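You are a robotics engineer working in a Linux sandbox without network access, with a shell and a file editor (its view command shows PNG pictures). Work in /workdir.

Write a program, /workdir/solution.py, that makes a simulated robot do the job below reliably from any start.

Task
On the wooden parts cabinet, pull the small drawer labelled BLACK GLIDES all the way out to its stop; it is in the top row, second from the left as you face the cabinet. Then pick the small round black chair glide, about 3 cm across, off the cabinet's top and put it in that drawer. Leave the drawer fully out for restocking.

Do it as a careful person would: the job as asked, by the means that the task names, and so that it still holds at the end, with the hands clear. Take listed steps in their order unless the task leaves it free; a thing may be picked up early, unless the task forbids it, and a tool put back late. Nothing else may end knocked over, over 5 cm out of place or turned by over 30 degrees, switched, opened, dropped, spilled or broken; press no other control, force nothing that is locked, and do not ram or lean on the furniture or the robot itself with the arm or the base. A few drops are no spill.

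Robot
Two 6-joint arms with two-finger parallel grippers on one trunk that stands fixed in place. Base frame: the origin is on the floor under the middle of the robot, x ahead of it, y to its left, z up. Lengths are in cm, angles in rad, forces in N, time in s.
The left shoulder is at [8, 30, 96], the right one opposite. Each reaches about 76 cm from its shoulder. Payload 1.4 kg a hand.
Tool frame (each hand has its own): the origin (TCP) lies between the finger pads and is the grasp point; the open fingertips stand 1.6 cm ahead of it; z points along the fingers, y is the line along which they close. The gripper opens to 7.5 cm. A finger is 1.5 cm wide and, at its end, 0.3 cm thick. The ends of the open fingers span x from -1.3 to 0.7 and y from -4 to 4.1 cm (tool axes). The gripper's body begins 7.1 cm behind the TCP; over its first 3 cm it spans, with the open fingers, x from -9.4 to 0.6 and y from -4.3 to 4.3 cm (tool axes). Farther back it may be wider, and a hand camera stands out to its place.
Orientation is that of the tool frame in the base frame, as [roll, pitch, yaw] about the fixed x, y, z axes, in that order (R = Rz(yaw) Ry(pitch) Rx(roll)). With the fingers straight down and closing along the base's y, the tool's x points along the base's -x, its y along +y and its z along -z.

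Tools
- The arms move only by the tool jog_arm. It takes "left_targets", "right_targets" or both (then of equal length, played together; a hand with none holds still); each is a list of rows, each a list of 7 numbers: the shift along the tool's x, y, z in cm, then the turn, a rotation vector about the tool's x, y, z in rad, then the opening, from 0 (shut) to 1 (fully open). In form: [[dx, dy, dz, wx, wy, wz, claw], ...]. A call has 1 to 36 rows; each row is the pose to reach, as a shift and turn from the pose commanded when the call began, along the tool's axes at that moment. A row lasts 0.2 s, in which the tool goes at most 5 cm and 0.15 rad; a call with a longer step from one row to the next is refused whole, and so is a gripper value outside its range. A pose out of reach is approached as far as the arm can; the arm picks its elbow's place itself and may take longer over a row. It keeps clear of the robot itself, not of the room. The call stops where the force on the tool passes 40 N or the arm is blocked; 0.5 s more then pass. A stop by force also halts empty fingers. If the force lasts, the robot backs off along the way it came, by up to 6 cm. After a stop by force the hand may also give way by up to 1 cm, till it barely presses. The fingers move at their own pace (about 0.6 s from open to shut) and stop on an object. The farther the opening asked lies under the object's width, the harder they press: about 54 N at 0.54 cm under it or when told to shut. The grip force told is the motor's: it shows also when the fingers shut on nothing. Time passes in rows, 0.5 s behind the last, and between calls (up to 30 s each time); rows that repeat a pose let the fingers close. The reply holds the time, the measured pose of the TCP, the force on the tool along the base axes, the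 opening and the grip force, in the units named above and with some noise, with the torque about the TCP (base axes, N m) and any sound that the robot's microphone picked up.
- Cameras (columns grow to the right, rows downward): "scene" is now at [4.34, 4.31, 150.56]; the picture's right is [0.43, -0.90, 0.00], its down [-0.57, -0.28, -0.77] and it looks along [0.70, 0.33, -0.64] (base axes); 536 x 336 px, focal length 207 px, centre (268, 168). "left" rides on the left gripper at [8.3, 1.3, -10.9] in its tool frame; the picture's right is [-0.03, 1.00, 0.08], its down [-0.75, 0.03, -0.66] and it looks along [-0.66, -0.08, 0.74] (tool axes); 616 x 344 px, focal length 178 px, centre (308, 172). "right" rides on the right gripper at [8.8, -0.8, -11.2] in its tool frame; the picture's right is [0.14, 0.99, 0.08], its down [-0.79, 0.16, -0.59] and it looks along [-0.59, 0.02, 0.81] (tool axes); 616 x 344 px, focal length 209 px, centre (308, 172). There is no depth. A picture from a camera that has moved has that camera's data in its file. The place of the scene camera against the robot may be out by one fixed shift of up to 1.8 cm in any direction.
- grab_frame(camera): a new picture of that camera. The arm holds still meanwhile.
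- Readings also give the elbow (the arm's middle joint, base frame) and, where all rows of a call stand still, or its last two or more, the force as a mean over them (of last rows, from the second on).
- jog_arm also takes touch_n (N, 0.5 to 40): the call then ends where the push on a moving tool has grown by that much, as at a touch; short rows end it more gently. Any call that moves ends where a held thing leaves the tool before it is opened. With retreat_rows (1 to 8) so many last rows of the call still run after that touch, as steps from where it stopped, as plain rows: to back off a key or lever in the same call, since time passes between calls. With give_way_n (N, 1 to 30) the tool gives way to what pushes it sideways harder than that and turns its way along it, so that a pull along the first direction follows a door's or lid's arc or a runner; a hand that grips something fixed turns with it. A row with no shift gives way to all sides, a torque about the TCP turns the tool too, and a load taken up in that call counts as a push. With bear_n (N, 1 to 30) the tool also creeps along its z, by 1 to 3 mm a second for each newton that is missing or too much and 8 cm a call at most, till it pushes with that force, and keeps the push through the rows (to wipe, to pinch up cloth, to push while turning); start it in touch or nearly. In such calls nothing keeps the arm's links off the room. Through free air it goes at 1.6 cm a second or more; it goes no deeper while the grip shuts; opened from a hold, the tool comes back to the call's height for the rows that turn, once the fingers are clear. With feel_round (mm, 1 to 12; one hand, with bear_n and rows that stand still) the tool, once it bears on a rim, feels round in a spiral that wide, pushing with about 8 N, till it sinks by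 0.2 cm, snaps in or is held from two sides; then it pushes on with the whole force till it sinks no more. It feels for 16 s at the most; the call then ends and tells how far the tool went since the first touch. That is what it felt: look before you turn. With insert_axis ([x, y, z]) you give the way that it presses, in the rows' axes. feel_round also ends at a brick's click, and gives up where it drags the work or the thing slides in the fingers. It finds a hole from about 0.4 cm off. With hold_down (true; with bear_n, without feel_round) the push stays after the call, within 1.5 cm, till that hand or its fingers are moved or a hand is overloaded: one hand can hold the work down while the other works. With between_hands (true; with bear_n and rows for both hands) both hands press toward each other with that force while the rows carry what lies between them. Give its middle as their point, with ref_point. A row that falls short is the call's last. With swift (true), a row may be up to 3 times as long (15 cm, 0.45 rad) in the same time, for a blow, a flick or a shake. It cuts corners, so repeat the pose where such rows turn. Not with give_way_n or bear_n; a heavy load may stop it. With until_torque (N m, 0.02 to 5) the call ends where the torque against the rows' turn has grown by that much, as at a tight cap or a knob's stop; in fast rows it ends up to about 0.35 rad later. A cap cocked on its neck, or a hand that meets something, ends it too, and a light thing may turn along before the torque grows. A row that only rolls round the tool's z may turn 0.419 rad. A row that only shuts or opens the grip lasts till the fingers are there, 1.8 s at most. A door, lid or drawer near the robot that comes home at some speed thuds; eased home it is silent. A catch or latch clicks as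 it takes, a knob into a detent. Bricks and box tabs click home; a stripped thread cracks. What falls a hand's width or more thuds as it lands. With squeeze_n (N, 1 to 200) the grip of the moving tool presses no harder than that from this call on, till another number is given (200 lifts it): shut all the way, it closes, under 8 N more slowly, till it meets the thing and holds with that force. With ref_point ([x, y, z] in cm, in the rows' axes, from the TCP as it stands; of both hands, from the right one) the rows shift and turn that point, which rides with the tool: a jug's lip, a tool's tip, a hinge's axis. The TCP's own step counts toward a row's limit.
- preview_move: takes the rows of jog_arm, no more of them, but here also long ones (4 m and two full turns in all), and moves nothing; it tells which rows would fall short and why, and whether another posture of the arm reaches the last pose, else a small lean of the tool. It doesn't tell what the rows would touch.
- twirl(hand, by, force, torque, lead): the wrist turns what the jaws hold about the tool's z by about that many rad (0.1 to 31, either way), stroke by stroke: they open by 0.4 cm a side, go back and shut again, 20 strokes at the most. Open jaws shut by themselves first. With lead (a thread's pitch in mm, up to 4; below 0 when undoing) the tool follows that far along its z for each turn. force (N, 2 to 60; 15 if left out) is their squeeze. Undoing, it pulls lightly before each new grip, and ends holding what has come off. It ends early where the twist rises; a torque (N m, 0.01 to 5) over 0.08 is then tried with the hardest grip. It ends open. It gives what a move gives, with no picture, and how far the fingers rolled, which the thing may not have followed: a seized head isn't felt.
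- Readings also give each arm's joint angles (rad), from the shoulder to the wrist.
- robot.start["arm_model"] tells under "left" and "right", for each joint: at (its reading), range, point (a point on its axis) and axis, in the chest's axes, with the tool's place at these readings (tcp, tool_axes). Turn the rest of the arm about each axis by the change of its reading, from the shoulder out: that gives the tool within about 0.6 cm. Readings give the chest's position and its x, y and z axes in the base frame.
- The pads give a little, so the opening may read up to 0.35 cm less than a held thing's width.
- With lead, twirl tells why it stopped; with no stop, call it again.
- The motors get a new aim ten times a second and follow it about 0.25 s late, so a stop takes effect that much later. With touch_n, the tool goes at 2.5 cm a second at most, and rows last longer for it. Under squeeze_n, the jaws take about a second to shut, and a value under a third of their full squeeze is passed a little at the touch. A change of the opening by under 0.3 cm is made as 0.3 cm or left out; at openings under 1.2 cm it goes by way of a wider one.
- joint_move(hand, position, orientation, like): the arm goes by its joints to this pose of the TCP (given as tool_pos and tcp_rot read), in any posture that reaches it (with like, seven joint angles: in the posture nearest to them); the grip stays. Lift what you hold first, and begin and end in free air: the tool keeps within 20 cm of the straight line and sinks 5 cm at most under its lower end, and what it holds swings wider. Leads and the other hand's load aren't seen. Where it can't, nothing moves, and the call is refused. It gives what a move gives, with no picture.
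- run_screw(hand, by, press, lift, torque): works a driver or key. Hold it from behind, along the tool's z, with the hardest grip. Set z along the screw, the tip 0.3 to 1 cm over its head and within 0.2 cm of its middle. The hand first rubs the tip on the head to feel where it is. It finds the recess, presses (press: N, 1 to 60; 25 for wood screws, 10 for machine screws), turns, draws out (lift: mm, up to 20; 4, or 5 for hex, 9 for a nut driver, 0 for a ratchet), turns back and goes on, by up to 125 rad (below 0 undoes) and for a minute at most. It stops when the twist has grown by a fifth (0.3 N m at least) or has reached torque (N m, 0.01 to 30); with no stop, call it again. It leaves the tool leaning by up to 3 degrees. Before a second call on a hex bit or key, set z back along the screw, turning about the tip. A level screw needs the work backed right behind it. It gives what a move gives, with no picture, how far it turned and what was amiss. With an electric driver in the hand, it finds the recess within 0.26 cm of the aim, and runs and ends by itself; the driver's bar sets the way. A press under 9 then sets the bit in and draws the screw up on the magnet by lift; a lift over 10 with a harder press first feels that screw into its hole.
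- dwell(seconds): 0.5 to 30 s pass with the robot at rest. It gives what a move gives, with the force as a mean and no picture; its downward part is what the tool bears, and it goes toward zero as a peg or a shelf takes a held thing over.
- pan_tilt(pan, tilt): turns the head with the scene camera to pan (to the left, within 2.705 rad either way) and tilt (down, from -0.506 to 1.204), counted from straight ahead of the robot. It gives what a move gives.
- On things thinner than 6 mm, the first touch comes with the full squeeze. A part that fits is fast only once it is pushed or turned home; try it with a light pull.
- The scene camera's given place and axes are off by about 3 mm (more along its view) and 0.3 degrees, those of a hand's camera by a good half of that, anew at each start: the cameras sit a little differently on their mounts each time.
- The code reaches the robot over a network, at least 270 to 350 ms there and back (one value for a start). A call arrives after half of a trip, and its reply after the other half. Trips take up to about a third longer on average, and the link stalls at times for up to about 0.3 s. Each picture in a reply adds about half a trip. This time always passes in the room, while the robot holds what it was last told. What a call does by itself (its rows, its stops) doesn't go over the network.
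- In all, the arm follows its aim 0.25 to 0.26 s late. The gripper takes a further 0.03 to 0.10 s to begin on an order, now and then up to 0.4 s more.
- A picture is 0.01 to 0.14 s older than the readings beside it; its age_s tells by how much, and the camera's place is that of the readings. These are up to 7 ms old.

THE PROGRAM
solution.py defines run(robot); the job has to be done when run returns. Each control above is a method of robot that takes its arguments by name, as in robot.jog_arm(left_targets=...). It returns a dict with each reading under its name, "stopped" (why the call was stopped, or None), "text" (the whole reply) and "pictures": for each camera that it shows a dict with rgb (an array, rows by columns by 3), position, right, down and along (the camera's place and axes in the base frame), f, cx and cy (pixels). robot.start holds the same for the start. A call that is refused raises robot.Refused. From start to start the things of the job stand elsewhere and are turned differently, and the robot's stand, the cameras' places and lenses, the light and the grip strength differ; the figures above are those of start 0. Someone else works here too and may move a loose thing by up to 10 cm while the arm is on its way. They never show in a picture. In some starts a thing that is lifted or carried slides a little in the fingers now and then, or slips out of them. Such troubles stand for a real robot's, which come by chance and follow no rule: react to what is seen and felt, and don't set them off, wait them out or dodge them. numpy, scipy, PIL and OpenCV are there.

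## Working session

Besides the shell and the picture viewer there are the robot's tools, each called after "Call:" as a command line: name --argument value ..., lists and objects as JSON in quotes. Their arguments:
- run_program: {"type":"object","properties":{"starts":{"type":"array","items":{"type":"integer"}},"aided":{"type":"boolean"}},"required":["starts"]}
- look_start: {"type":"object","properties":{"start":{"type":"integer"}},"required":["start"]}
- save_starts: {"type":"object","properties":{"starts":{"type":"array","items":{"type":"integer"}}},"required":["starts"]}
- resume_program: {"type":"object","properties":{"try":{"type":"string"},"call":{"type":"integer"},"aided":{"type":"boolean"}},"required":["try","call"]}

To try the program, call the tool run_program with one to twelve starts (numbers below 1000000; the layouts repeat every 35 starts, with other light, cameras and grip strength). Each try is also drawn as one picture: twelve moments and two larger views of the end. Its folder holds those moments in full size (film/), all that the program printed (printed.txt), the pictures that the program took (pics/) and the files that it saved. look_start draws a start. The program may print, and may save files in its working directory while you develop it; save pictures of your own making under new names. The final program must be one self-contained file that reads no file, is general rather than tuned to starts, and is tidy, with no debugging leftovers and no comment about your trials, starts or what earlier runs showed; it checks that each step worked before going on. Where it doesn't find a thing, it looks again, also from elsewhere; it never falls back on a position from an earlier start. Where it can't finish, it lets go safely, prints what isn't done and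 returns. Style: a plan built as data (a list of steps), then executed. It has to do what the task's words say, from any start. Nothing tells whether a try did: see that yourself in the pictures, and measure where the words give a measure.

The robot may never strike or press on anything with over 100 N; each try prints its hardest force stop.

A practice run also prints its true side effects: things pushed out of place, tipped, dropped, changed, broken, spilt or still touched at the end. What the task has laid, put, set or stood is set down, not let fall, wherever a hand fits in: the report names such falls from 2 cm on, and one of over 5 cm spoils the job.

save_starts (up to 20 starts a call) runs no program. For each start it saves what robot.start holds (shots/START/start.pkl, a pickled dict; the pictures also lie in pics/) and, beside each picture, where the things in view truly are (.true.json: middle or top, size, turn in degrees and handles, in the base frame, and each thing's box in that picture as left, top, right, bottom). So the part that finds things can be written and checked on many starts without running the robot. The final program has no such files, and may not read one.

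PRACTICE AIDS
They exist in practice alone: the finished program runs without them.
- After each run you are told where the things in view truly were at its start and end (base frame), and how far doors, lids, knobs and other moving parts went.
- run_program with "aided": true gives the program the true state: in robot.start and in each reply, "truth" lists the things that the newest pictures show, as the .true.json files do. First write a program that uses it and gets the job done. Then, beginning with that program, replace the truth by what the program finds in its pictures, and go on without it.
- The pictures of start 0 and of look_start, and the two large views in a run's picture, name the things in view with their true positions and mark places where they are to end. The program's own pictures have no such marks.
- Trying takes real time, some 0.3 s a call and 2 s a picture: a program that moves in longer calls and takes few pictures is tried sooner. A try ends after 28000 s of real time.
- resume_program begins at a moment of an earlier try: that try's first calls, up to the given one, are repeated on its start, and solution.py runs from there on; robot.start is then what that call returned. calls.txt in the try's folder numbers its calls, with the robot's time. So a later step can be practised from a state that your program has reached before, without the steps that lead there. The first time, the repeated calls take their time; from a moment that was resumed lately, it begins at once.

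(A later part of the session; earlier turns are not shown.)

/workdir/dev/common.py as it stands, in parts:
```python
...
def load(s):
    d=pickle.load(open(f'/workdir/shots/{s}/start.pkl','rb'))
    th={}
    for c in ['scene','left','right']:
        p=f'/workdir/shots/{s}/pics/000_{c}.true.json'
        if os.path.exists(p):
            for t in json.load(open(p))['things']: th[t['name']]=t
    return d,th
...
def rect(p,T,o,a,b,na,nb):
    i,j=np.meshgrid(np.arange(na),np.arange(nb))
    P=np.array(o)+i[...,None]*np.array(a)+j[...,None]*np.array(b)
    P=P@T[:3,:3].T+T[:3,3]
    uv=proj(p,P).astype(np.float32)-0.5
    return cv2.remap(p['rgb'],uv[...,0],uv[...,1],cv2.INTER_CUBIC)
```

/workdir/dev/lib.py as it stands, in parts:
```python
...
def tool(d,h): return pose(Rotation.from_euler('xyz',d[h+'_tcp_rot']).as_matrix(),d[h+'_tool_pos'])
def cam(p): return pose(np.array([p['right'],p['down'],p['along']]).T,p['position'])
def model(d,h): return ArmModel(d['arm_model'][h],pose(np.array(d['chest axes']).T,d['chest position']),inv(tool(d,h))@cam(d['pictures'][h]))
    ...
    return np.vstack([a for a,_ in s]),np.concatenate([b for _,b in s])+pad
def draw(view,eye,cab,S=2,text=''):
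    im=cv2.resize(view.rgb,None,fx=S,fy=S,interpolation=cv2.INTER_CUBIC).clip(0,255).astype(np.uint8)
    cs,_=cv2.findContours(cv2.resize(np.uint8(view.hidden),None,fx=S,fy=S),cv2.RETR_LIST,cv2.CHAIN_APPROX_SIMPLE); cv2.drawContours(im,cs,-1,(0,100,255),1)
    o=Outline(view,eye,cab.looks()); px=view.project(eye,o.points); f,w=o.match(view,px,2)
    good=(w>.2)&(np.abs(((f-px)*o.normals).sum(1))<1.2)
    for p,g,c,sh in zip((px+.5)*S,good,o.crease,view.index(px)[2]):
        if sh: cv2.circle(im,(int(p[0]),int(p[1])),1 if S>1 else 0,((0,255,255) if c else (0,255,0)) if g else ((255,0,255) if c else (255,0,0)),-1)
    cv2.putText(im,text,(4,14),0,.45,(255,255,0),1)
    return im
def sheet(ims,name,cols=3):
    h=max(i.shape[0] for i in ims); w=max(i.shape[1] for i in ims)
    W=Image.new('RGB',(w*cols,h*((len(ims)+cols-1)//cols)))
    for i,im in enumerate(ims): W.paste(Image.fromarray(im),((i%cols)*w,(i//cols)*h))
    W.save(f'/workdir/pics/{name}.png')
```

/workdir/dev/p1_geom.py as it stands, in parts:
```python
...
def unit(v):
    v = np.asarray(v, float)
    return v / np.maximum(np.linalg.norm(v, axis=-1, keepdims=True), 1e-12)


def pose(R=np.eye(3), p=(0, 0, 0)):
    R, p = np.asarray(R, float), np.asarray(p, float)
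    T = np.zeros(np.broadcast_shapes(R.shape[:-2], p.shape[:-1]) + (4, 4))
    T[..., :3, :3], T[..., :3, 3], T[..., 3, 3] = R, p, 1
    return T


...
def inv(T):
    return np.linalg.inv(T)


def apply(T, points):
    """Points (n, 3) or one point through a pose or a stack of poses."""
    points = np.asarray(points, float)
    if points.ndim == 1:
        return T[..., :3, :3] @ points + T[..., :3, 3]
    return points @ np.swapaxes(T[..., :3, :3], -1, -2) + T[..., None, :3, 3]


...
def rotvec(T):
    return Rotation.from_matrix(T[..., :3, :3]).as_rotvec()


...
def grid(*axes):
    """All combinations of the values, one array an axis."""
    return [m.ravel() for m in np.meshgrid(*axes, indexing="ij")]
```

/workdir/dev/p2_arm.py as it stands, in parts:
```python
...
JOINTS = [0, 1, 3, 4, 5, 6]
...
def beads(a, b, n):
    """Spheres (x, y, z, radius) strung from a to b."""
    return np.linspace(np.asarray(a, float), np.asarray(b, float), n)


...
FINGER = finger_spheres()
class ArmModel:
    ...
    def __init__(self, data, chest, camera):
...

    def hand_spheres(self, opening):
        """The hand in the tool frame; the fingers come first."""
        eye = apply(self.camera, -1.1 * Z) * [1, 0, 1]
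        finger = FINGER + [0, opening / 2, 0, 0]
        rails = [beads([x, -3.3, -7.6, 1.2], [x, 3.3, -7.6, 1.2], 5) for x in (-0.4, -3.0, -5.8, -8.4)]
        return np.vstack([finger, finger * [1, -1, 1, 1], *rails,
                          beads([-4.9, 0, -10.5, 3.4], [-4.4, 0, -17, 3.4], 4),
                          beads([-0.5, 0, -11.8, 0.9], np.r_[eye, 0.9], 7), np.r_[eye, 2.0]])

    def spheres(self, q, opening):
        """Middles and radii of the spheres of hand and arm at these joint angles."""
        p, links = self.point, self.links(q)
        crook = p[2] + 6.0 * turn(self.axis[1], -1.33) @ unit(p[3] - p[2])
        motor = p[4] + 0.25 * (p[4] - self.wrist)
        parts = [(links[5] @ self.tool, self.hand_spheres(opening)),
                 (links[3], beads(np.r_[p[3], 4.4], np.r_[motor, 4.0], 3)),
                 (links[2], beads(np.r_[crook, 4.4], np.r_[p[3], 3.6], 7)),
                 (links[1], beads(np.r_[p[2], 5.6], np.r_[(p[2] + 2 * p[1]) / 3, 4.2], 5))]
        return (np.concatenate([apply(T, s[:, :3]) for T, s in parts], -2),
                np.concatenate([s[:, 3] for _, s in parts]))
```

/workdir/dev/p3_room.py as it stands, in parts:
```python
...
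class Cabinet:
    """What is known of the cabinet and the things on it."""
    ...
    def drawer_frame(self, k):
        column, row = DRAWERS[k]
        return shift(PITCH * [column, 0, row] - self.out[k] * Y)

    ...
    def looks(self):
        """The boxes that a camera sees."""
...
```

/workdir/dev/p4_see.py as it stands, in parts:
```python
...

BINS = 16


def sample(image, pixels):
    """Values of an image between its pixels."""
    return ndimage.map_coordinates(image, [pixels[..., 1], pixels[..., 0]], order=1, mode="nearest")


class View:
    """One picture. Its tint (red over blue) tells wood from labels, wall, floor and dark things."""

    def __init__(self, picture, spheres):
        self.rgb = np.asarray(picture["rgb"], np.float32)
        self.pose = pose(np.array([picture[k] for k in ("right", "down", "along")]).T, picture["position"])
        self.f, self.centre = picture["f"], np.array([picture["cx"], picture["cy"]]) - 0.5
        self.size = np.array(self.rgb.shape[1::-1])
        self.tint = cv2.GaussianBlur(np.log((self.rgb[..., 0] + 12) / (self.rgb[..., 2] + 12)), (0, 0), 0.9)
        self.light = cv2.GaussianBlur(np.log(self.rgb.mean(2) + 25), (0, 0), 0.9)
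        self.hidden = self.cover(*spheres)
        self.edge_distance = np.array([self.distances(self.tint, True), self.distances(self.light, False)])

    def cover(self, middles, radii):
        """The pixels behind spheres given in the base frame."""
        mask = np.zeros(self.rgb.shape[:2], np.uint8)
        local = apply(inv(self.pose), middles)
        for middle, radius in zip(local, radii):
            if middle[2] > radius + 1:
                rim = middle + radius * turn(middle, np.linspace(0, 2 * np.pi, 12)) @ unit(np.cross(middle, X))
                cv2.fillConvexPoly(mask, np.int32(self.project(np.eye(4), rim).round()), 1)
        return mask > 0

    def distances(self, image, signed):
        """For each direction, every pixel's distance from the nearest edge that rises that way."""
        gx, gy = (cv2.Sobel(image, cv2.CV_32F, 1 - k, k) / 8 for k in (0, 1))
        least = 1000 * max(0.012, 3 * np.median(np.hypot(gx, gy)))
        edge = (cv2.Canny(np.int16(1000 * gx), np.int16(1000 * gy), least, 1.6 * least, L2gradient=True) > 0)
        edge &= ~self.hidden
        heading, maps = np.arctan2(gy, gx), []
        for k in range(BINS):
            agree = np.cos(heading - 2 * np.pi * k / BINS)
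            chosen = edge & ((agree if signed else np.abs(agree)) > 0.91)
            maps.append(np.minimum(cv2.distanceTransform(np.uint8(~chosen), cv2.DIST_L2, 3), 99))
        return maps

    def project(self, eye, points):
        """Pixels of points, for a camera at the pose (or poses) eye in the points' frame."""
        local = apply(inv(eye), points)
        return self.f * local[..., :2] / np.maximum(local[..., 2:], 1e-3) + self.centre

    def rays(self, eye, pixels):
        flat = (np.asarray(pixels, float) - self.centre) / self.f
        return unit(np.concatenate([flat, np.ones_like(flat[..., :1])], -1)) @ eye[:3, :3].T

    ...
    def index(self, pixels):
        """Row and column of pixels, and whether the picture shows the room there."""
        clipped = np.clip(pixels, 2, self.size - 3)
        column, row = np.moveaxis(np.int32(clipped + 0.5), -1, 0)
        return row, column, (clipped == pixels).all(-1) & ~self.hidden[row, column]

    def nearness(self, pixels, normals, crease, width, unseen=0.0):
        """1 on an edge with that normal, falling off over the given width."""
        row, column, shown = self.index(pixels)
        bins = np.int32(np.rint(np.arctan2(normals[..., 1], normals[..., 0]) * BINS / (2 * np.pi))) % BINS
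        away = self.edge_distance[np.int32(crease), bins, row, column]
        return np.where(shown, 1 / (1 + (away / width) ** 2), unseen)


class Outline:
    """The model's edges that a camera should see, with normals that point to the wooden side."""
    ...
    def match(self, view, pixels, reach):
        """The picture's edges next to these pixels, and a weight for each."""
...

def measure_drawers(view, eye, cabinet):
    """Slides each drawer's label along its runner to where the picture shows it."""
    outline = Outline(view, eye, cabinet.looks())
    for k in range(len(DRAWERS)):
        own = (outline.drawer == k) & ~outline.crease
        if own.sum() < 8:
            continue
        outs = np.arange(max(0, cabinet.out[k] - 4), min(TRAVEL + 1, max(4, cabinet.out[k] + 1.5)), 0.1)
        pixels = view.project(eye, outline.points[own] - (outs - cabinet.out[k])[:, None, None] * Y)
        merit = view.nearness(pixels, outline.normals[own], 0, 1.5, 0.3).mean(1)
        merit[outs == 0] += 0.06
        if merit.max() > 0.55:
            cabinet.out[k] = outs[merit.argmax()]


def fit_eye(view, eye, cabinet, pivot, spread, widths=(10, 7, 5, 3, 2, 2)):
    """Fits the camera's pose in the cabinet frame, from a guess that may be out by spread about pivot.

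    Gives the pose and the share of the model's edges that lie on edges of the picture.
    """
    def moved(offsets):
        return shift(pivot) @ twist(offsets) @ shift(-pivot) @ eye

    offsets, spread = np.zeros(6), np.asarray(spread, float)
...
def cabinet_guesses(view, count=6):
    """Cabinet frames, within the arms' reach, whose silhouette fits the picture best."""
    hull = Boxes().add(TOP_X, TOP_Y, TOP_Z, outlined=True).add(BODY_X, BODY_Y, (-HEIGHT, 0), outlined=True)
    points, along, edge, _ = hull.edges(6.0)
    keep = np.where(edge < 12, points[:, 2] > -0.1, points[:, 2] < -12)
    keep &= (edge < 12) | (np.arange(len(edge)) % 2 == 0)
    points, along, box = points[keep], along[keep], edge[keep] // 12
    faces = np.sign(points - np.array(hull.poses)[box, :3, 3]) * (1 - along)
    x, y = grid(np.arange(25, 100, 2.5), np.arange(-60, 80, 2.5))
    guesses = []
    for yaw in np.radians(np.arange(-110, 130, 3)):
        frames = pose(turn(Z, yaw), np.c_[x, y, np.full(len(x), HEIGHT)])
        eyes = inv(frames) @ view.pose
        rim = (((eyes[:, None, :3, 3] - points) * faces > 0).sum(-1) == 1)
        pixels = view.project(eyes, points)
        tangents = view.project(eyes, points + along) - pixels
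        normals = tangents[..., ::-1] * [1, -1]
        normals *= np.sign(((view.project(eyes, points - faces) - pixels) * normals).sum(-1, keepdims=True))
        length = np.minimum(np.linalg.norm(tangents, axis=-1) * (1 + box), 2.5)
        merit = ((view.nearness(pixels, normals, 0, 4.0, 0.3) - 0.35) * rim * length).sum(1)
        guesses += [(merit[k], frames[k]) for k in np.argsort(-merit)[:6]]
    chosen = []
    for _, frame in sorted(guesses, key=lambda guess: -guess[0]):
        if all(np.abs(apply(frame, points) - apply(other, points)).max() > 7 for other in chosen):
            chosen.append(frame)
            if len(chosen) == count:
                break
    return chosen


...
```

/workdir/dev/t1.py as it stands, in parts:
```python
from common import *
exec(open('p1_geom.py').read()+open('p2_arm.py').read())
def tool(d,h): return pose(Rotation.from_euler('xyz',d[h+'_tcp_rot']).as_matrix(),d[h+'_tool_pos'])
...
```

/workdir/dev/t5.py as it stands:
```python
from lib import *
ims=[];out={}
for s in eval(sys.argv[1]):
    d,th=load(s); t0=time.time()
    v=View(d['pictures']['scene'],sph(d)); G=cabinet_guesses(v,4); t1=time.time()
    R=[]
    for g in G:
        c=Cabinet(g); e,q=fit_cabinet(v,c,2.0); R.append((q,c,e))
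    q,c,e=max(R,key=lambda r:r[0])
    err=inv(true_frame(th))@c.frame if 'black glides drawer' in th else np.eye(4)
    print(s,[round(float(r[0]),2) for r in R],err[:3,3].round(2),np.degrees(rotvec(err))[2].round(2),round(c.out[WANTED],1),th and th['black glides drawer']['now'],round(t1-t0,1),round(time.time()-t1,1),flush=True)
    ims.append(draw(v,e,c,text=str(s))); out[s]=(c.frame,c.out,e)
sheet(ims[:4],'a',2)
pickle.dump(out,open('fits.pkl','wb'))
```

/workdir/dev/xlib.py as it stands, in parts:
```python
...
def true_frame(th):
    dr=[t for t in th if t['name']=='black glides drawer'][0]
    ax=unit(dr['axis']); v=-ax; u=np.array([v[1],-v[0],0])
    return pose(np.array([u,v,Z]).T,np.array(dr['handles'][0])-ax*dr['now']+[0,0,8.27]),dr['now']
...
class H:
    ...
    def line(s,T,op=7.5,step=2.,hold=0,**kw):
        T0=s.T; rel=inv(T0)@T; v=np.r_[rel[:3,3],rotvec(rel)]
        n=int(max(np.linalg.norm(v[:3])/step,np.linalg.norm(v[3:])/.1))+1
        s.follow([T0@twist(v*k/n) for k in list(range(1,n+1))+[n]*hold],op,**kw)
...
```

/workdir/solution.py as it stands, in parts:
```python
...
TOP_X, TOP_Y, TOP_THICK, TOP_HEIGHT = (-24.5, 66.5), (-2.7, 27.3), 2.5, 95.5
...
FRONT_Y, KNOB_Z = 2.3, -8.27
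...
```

View /workdir/pics/a.png

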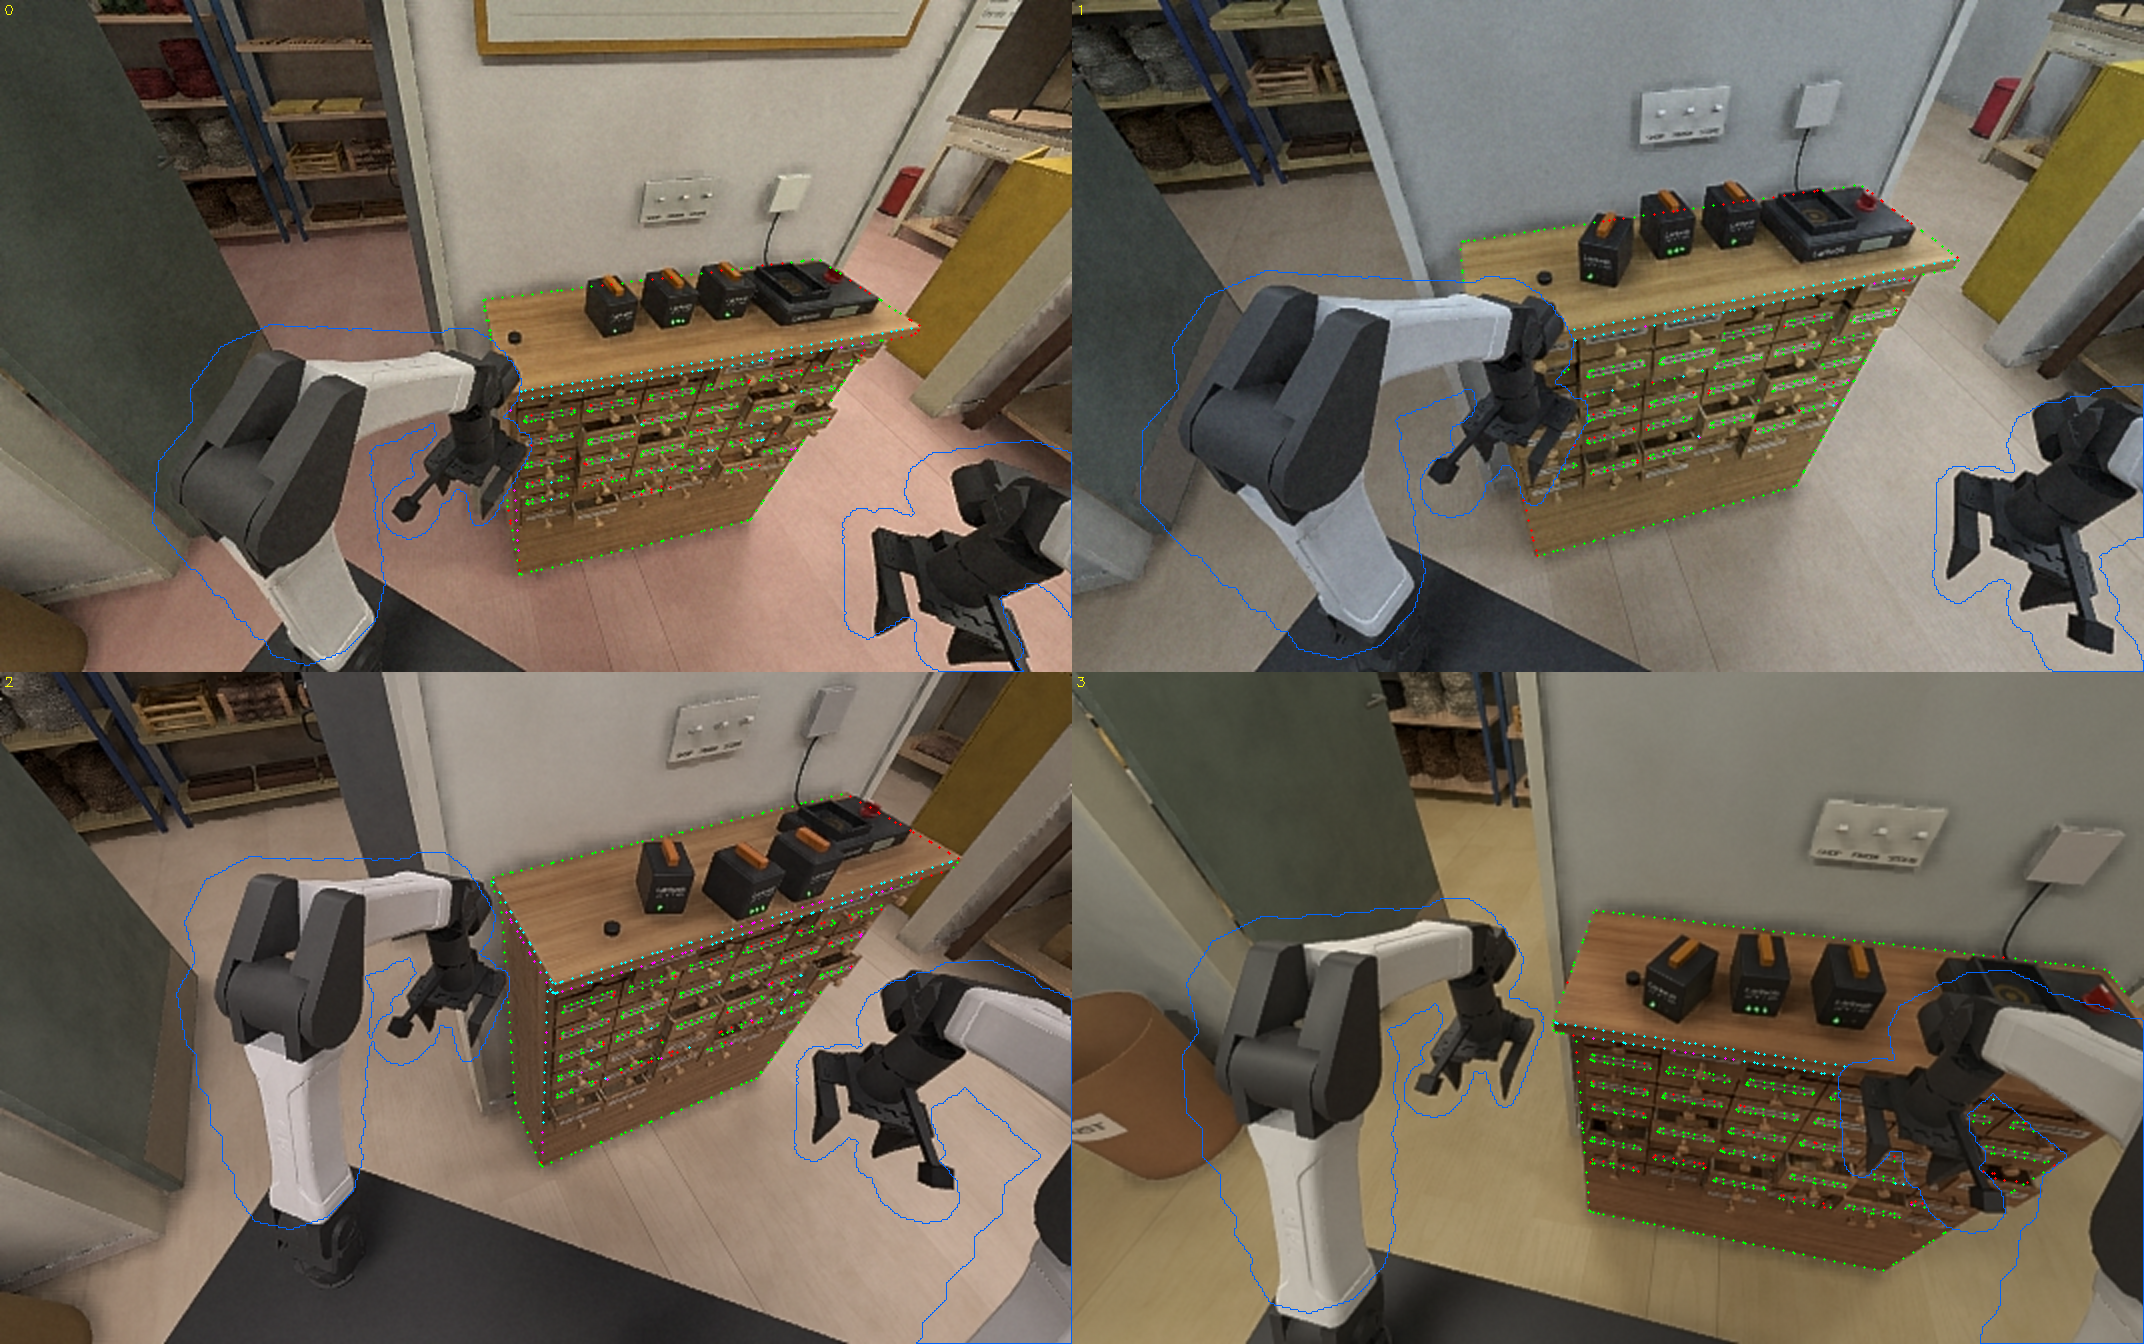

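```bash
cd /workdir/dev; python3 - <<'E'
s=open('p4_see.py').read()
a=s.index('    def cover('); b=s.index('    def distances')
s=s[:a]+'''    def cover(self, parts):
        """The pixels behind the robot's parts, each given as spheres in the base frame."""
        mask = np.zeros(self.rgb.shape[:2], np.uint8)
        for part in parts:
            skin = apply(inv(self.pose), (part[:, None, :3] + part[:, None, 3:] * BALL).reshape(-1, 3))
            skin = skin[skin[:, 2] > 0.5]
            if len(skin) > 2:
                cv2.fillConvexPoly(mask, cv2.convexHull(np.int32(self.project(np.eye(4), skin).round())), 1)
        return mask > 0

'''+s[b:]
s=s.replace("def __init__(self, picture, spheres):","def __init__(self, picture, parts):").replace("self.cover(*spheres)","self.cover(parts)")
s=s.replace("""        self.pose = pose(np.array([picture[k] for k in ("right", "down", "along")]).T, picture["position"])""","        self.pose = camera_pose(picture)")
s=s.replace('''BINS = 16

''','''BINS = 16
BALL = unit(np.array(grid([-1, 0, 1], [-1, 0, 1], [-1, 0, 1])).T)


def camera_pose(picture):
    axes = Rotation.from_matrix(np.array([picture[k] for k in ("right", "down", "along")]).T)
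    return pose(axes.as_matrix(), picture["position"])

''')
a=s.index('def measure_drawers('); b=s.index('def fit_eye')
s=s[:a]+'''def label_merit(view, eye, k, outs):
    """How well the picture shows a drawer's label at each of these openings."""
    across, up = np.linspace(*LABEL_X, 12)[1:-1], np.linspace(*LABEL_Z, 5)[1:-1]
    rim = np.array([(x, FRONT_Y[0], z, 0, 0, s) for z, s in zip(LABEL_Z, (-1, 1)) for x in across]
                   + [(x, FRONT_Y[0], z, s, 0, 0) for x, s in zip(LABEL_X, (-1, 1)) for z in up])
    column, row = DRAWERS[k]
    points, outward = rim[:, :3] + PITCH * [column, 0, row] - outs[:, None, None] * Y, rim[:, 3:]
    pixels, normals = view.edge_normals(eye, points, np.cross(outward, Y), outward)
    return view.nearness(pixels, normals, 0, 1.5, 0.3).mean(1)


def measure_drawers(view, eye, cabinet):
    """Slides each drawer along its runners to where the picture shows its label."""
    for k, out in enumerate(cabinet.out):
        outs = np.arange(max(0, out - 4), max(4, out + 1.5), 0.05)
        merit = label_merit(view, eye, k, outs) + 0.06 * (outs == 0)
        if merit.max() > 0.5:
            cabinet.out[k] = outs[merit > merit.max() - 0.01].mean()


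'''+s[b:]
s=s.replace('''    def rays(self''','''    def edge_normals(self, eye, points, along, toward):
        """Pixels of points on edges, and the edges' normals in the picture on the side of toward."""
        pixels = self.project(eye, points)
        normals = (self.project(eye, points + 0.1 * along) - pixels)[..., ::-1] * [10, -10]
        side = ((self.project(eye, points + 0.1 * toward) - pixels) * normals).sum(-1, keepdims=True)
        return pixels, normals * np.sign(side)

    def rays(self''')
a=s.index("        pixels = view.project(eyes, points)\n"); b=s.index("        merit = ((view.near")
s=s[:a]+'''        pixels, normals = view.edge_normals(eyes, points, along, -faces)
        length = np.minimum(np.linalg.norm(normals, axis=-1) * (1 + box), 2.5)
'''+s[b:]
s=s.replace("""        eyes = inv(frames) @ view.pose
""","""        eyes = inv(frames) @ view.pose
        in_room = eyes[:, 1, 3] < TOP_Y[1] - 10
        frames, eyes = frames[in_room], eyes[in_room]
""")
open('p4_see.py','w').write(s)
s=open('p2_arm.py').read()
a=s.index('    def hand_spheres'); b=s.index('    def spheres')
s=s[:a]+'''    def hand_parts(self, opening):
        """The hand in the tool frame: two fingers, their rails, the motor and the camera."""
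        eye = apply(self.camera, -1.1 * Z) * [1, 0, 1]
        finger = FINGER + [0, opening / 2, 0, 0]
        rails = [beads([x, -3.3, -7.6, 1.2], [x, 3.3, -7.6, 1.2], 5) for x in (-0.4, -3.0, -5.8, -8.4)]
        return [finger, finger * [1, -1, 1, 1], np.vstack(rails),
                beads([-4.9, 0, -10.5, 3.4], [-4.4, 0, -17, 3.4], 4),
                np.vstack([beads([-0.5, 0, -11.8, 0.9], np.r_[eye, 0.9], 7), np.r_[eye, 2.0]])]

'''+s[b:]
s=s.replace("self.hand_spheres(opening))","np.vstack(self.hand_parts(opening)))")
open('p2_arm.py','w').write(s)
s=open('lib.py').read()
a=s.index('def sph'); b=s.index('def draw')
s=s[:a]+'''def mkview(st,r,c):
    parts=[]; p=r['pictures'][c]
    for h in ('left','right'):
        m=model(st,h)
        if h==c:
            T=cam(p)@inv(m.camera); parts+=[np.c_[apply(T,x[:,:3]),x[:,3]+.25] for x in m.hand_parts(r[h+'_width'])[:4]]
        else:
            a,b=m.spheres(np.array(r[h+'_joint angles'])[JOINTS],7.5); parts+=list(np.c_[a,b+1.5][:,None])
    return View(p,parts)
'''+s[b:]
open('lib.py','w').write(s)
E
sed -i "s/View(d\['pictures'\]\['scene'\],sph(d))/mkview(d,d,'scene')/" t5.py
cat > t6.py <<'E'
from lib import *
items=[]
st,pics=pickle.load(open('../runs/005_start7/log.pkl','rb'))
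for i in (0,2,4,10,17,18,20):
    r=pics[i][2]; items.append((7,st,r,'left',[t['now'] for t in r['truth'] if t['name']=='black glides drawer'][0]))
for s in (0,2,3,6,7,8,11,15,16,17,22,27,29,31,32,33,34):
    d,th=load(s); items.append((s,d,d,'right',0))
for s in (0,1,3,4,7,8,16,21,22,28,9,5):
    d,th=load(s); items.append((s,d,d,'left',0))
ims=[];out=[]
for s,st,r,c,now in items:
    C=true_frame(load(s)[1]); v=mkview(st,r,c); cab=Cabinet(C); cab.out[WANTED]=now; m=model(st,c)
    e0=inv(C)@v.pose; T0=e0@inv(m.camera)
    e,q=fit_eye(v,e0,cab,T0[:3,3],[1.2,1.2,1.2,.05,.05,.05])
    T=e@inv(m.camera)
    print(s,c,round(q,2),(T[:3,3]-T0[:3,3]).round(2),np.degrees(rotvec(T@inv(T0))).round(1),cab.out[WANTED].round(2))
    ims.append(draw(v,e,cab,1,f'{s} {q:.2f}')); out.append((v,e,cab.out,q))
sheet(ims[:15],'a',3)
pickle.dump([(it,e,o,q) for it,(v,e,o,q) in zip(items,out)],open('hfits.pkl','wb'))
E
python3 t6.py
```

```text
7 left 0.95 [-0.71  1.08 -1.37] [-1.1  1.3  1.4] 0.0
7 left 0.92 [-0.49  0.86 -1.49] [-1.8  1.1  1.1] 0.0
7 left 0.91 [-0.34  0.97 -1.68] [-1.   0.7  1.3] 0.0
7 left 0.87 [-0.77  1.19 -1.79] [0.2 1.3 1.1] 11.86
7 left 0.91 [-0.8   1.18 -1.34] [0.4 1.6 1.3] 16.28
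7 left 0.87 [-0.73  0.31 -1.08] [0.  1.7 1.9] 16.75
7 left 0.76 [-1.15 -0.48 -0.73] [-2.1  2.   3.2] 16.4
0 right 0.97 [-0.41  0.42  0.44] [ 2.3 -0.5  3.4] 0.0
2 right 0.98 [-0.39  0.31  0.14] [-0.2  0.6  2.2] 2.55
3 right 0.96 [-0.17 -0.15  0.01] [-1.4  1.   0.3] 2.5
6 right 0.94 [0.23 0.1  0.24] [ 4.1 -0.1 -4.8] 3.15
7 right 0.98 [ 0.17 -0.    0.03] [-0.2 -0.6  1.4] 0.0
8 right 0.98 [-0.26 -0.14  0.18] [ 0.1  1.3 -0.8] 2.7
11 right 0.98 [-0.48  0.08  0.27] [-2.4  1.5 -1.6] 3.1
15 right 0.83 [-0.04  0.04  0.18] [0.1 0.1 0.3] 0.0
16 right 0.73 [ 0.19 -0.16  0.06] [-1.2 -1.7 -0.2] 0.0
17 right 0.96 [-0.08  0.24  0.08] [-0.5  0.3  3.1] 0.0
22 right 0.74 [-0.25  0.2  -0.23] [-1.8 -0.3  2.1] 3.18
27 right 0.95 [-0.16  0.22 -0.14] [-1.3 -1.  -2.2] 0.0
29 right 0.89 [ 0.07 -0.48  0.52] [-2.1 -0.1  2.1] 2.35
31 right 0.98 [0.01 0.05 0.27] [ 2.1  0.5 -2.7] 3.03
32 right 0.98 [-0.21  0.11 -0.02] [ 3.4 -0.4 -2. ] 0.0
33 right 0.91 [-0.06  0.07  0.25] [ 1.6 -2.2 -1.4] 0.0
34 right 0.74 [-0.07  0.03  0.39] [ 3.   0.3 -1.5] 2.55
0 left 0.84 [-0.12  0.48 -0.02] [ 2.7 -0.4 -2.5] 0.0
1 left 0.95 [ 0.17  0.96 -0.42] [ 1.2 -0.9 -2. ] 0.0
3 left 0.84 [-0.11 -0.25  0.41] [-2.5  0.4  1. ] 2.45
4 left 0.9 [-0.42  0.44  0.56] [-3.3  1.8 -1.4] 0.0
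7 left 0.94 [0.35 0.02 0.06] [-3.5  1.2  3.2] 0.1
8 left 0.93 [ 0.66 -0.13  0.23] [-0.2  0.1  1.2] 2.7
16 left 0.88 [-0.22 -0.27  0.32] [ 0.4 -1.   0.7] 0.0
21 left 0.92 [ 0.03  0.88 -0.28] [-0.   2.1 -0.2] 0.0
22 left 0.94 [ 0.07 -0.01  0.03] [-3.2 -0.4 -3.2] 3.1
28 left 0.93 [ 0.44  0.32 -0.21] [ 1.9 -2.2  2.6] 0.0
9 left 0.88 [-0.08 -0.07  0.7 ] [ 1.5 -2.9  2. ] 0.0
5 left 0.75 [-0.13  0.48 -0.59] [-0.8  1.6 -0.7] 0.0
```

View /workdir/pics/a.png

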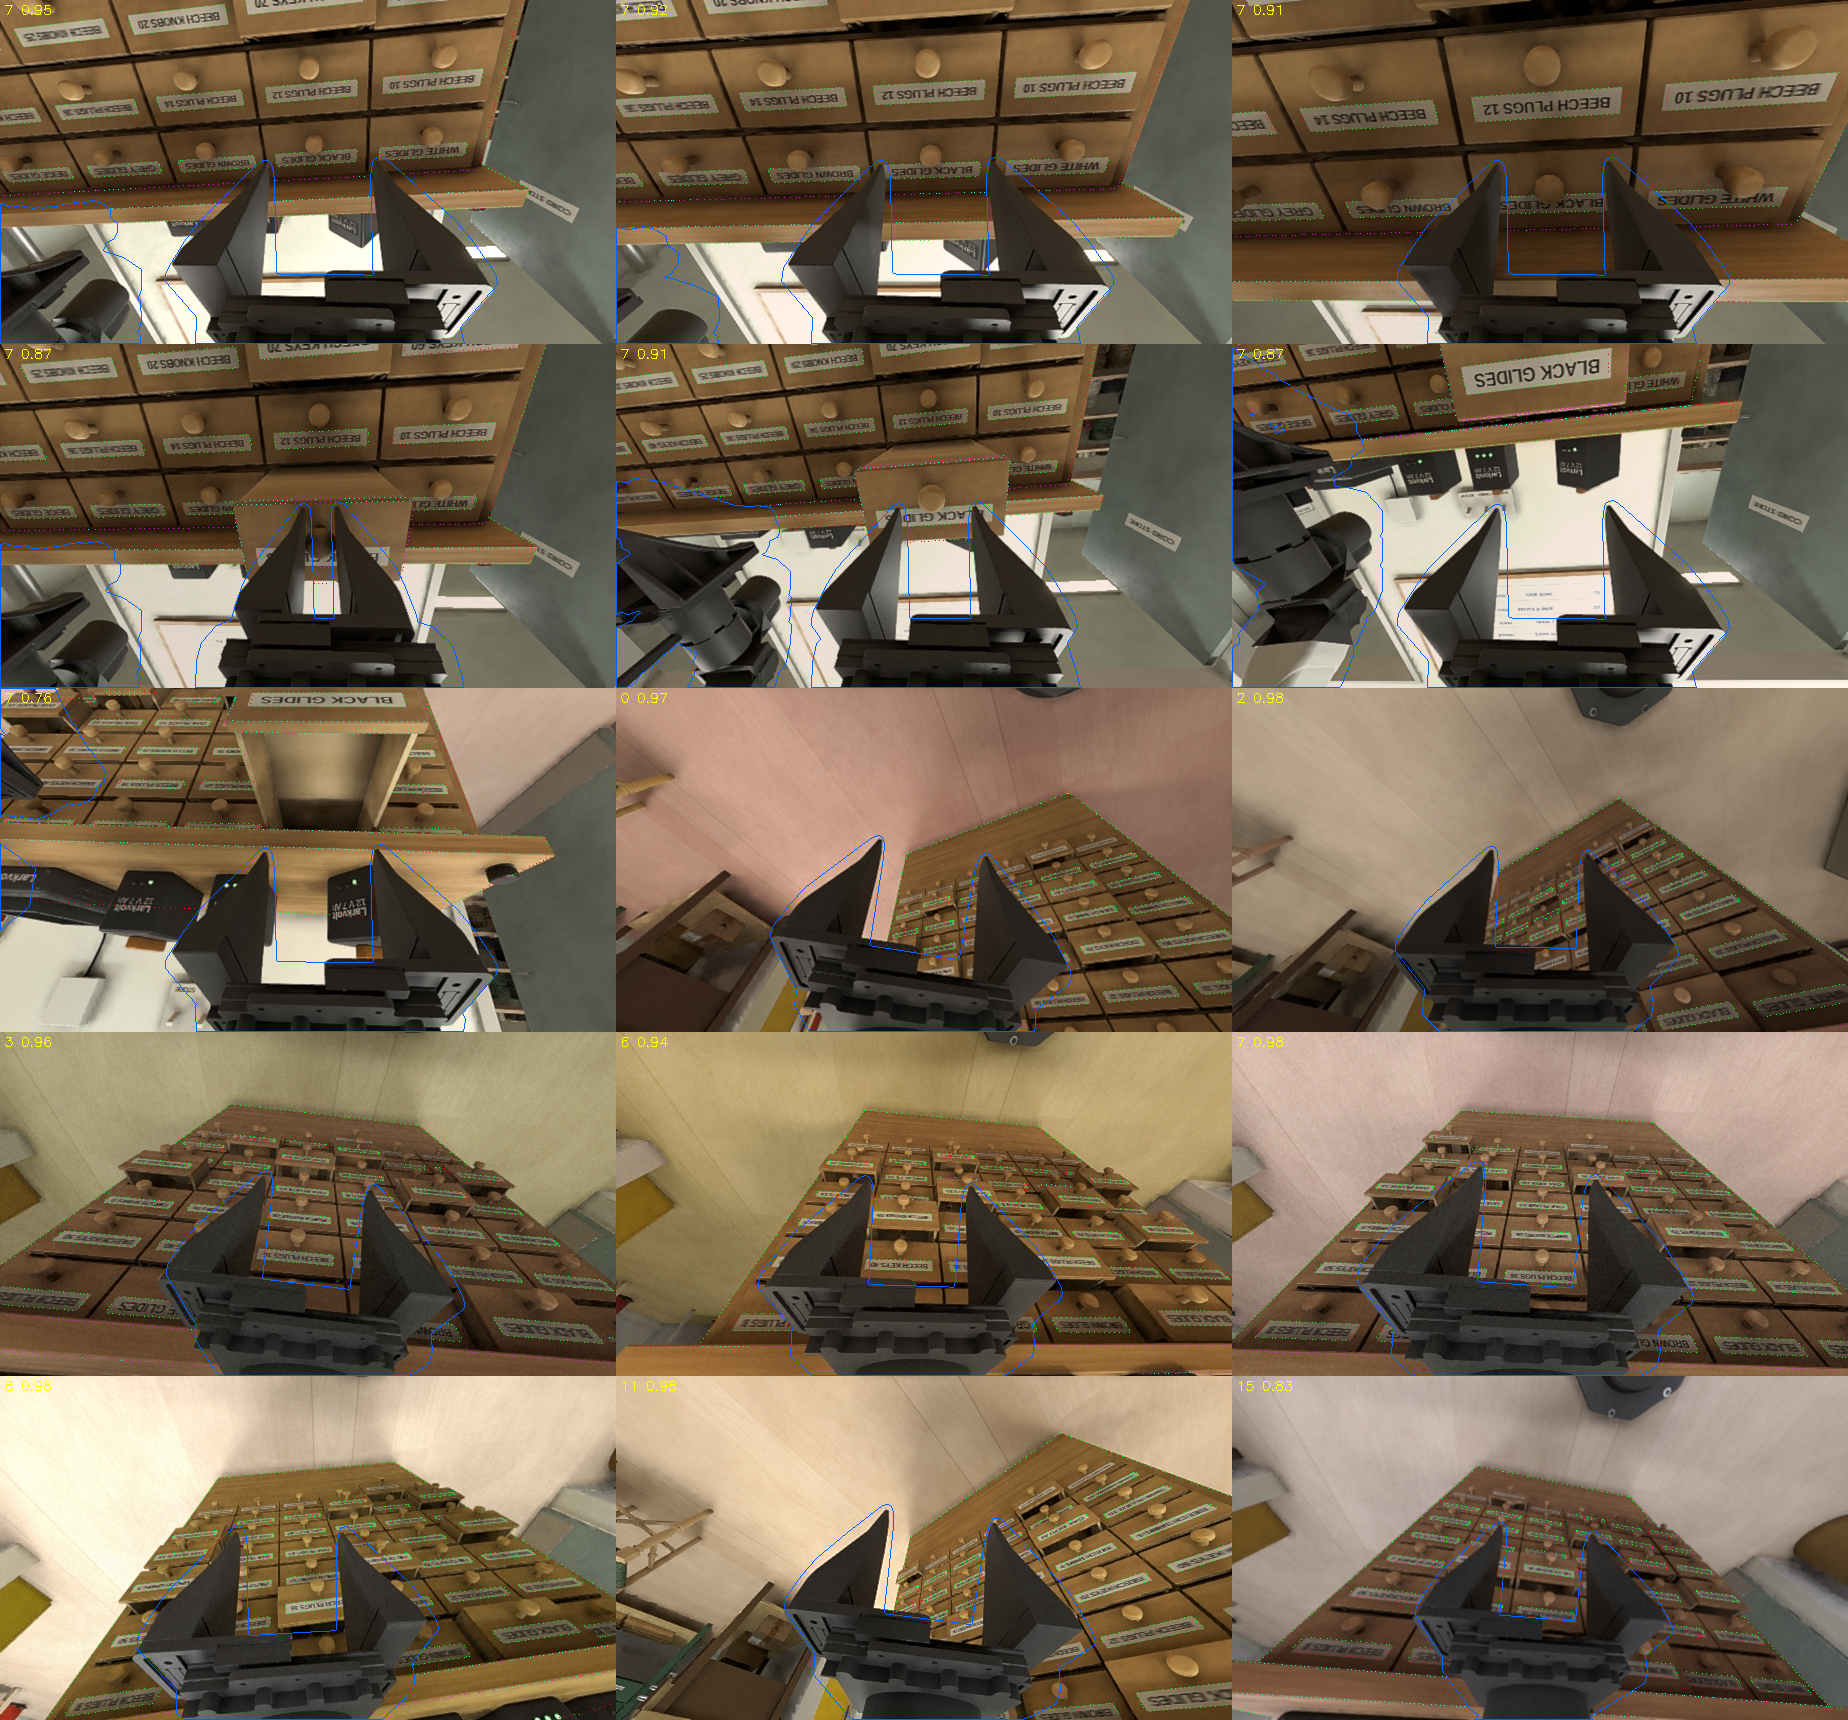

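```bash
cd /workdir/dev; python3 t5.py "range(35)" | awk '{print}' | sed -n '2,4p;13p;27p'; cat > calib.py <<'E'
from lib import *
def calib(items):
    names=['TX0','TX1','TY0','TY1','TZ0','BX0','BX1','BY0','BY1','H','LX','LZ0','LZ1','FX','FZ0','FZ1','FY1']
    vals=[*TOP_X,*TOP_Y,TOP_Z[0],*BODY_X,*BODY_Y,-HEIGHT,LABEL_X[1],*LABEL_Z,FRONT_X[1],*FRONT_Z,FRONT_Y[1]]
    A=np.eye(len(names))*1.; b=np.zeros(len(names))
    for v,e,cab,wl in items:
        o=Outline(v,e,cab.looks()); P=o.points; px=v.project(e,P); f,w=o.match(v,px,4)
        r=((f-px)*o.normals).sum(1)
        G=np.stack([((v.project(e,P+1e-3*a)-px)*o.normals).sum(1)*1e3 for a in np.eye(3)],1)
        Jp=np.c_[G,np.cross(P-e[:3,3],G)/30]
        for k in range(36):
            if 0.5<cab.out[k]<16.39 and (o.drawer==k).sum(): Jp=np.c_[Jp,G[:,1]*(o.drawer==k)]
        L=P-np.array([cab.drawer_frame(k)[:3,3] if k>=0 else np.zeros(3) for k in o.drawer]); dr=o.drawer>=0
        eq=lambda a,x:abs(L[:,a]-x)<1e-4
        top=~dr&(P[:,2]>TOP_Z[0]-1e-3); body=~dr&~top
        J=np.stack([G[:,0]*top*eq(0,TOP_X[0]),G[:,0]*top*eq(0,TOP_X[1]),G[:,1]*top*eq(1,TOP_Y[0]),G[:,1]*top*eq(1,TOP_Y[1]),G[:,2]*top*eq(2,TOP_Z[0]),
          G[:,0]*body*eq(0,BODY_X[0]),G[:,0]*body*eq(0,BODY_X[1]),G[:,1]*body*eq(1,BODY_Y[0]),G[:,1]*body*eq(1,BODY_Y[1]),G[:,2]*body*eq(2,-HEIGHT),
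          G[:,0]*dr*(1.*eq(0,LABEL_X[1])-eq(0,LABEL_X[0]))*wl,G[:,2]*dr*eq(2,LABEL_Z[0]),G[:,2]*dr*eq(2,LABEL_Z[1]),
          G[:,0]*dr*(1.*eq(0,FRONT_X[1])-eq(0,FRONT_X[0])),G[:,2]*dr*eq(2,FRONT_Z[0]),G[:,2]*dr*eq(2,FRONT_Z[1]),G[:,1]*dr*eq(1,FRONT_Y[1])],1)
        thin=dr&(abs(G[:,2])*1.8<8); m=(J[:,11]+J[:,12])/2; J[thin,11]=m[thin]; J[thin,12]=m[thin]
        w=w/(1+(r/1.5)**2)*np.where(thin,.3,1)
        H=Jp.T@(w[:,None]*Jp)+1e-3*np.eye(Jp.shape[1]); B=Jp.T@(w[:,None]*J); K=np.linalg.solve(H,B)
        A+=J.T@(w[:,None]*J)-B.T@K; b+=J.T@(w*r)-K.T@(Jp.T@(w*r))
    d=np.linalg.solve(A,b)
    print({n:(round(x+y,2),round(y,2)) for n,x,y in zip(names,vals,d.tolist())})
if __name__=='__main__':
    items=[]
    for (s,st,r,c,now),e,o,q in pickle.load(open('hfits.pkl','rb')):
        cab=Cabinet(None); cab.out=o
        if now==16.4: cab.out[WANTED]=now
        items.append((mkview(st,r,c),e,cab,1))
    for s,(fr,o,e) in pickle.load(open('fits.pkl','rb')).items():
        d,_=load(s); cab=Cabinet(fr); cab.out=o; items.append((mkview(d,d,'scene'),e,cab,1))
    calib(items)
E
python3 calib.py
cat > t7.py <<'E'
from lib import *
S=40;acc=[]
for h in ('left','right'):
    a=[]
    for s in range(35):
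        d,_=load(s); p=d['pictures'][h]; im=rect(p,tool(d,h),[.6,8,-8],[0,-1/S,0],[0,0,1/S],16*S,11*S).astype(float).mean(2)
        a.append(np.log(im+10))
    acc.append(np.mean(a,0))
im=np.hstack(acc); im=((im-im.min())/np.ptp(im)*255).astype(np.uint8); im=cv2.cvtColor(im,cv2.COLOR_GRAY2RGB); ov=im.copy()
for k in range(33): cv2.line(ov,(k*S,0),(k*S,999),(255,0,0) if k%16==8 else (0,255,255),1); cv2.line(ov,(0,k*S),(1999,k*S),(255,0,0) if k==8 else (0,255,255),1)
Image.fromarray(cv2.addWeighted(im,.75,ov,.25,0)).save('../pics/a.png')
E
python3 t7.py
```

```text
1 [0.85, 0.86, 0.43, 0.85] [ 0.31  1.11 -0.12] -0.32 2.4 2.57 1.3 0.7
2 [0.83, 0.86, 0.83, 0.84] [ 1.1   0.71 -0.02] 0.39 2.6 2.57 1.4 0.7
3 [0.85, 0.86, 0.74, 0.84] [ 0.54 -1.27  0.41] -0.09 2.8 2.57 1.3 0.7
12 [0.23, 0.23, 0.19, 0.17] [-9.42 15.26  0.63] 19.07 2.7 0.0 1.4 0.7
26 [0.23, 0.2, 0.16, 0.12] [ 26.31 -10.05  -0.27] 41.55 0.0 2.78 1.4 0.7
{'TX0': (-23.92, 0.08), 'TX1': (65.9, -0.1), 'TY0': (-3.15, -0.15), 'TY1': (26.78, -0.22), 'TZ0': (-2.31, -0.01), 'BX0': (-22.62, -0.32), 'BX1': (64.48, 0.18), 'BY0': (2.85, 0.05), 'BY1': (26.8, -0.2), 'H': (-95.08, 0.42), 'LX': (5.59, 0.06), 'LZ0': (-6.65, 0.07), 'LZ1': (-4.76, 0.14), 'FX': (6.78, -0.02), 'FZ0': (-10.56, 0.34), 'FZ1': (-2.93, 0.17), 'FY1': (2.71, -0.09)}
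```

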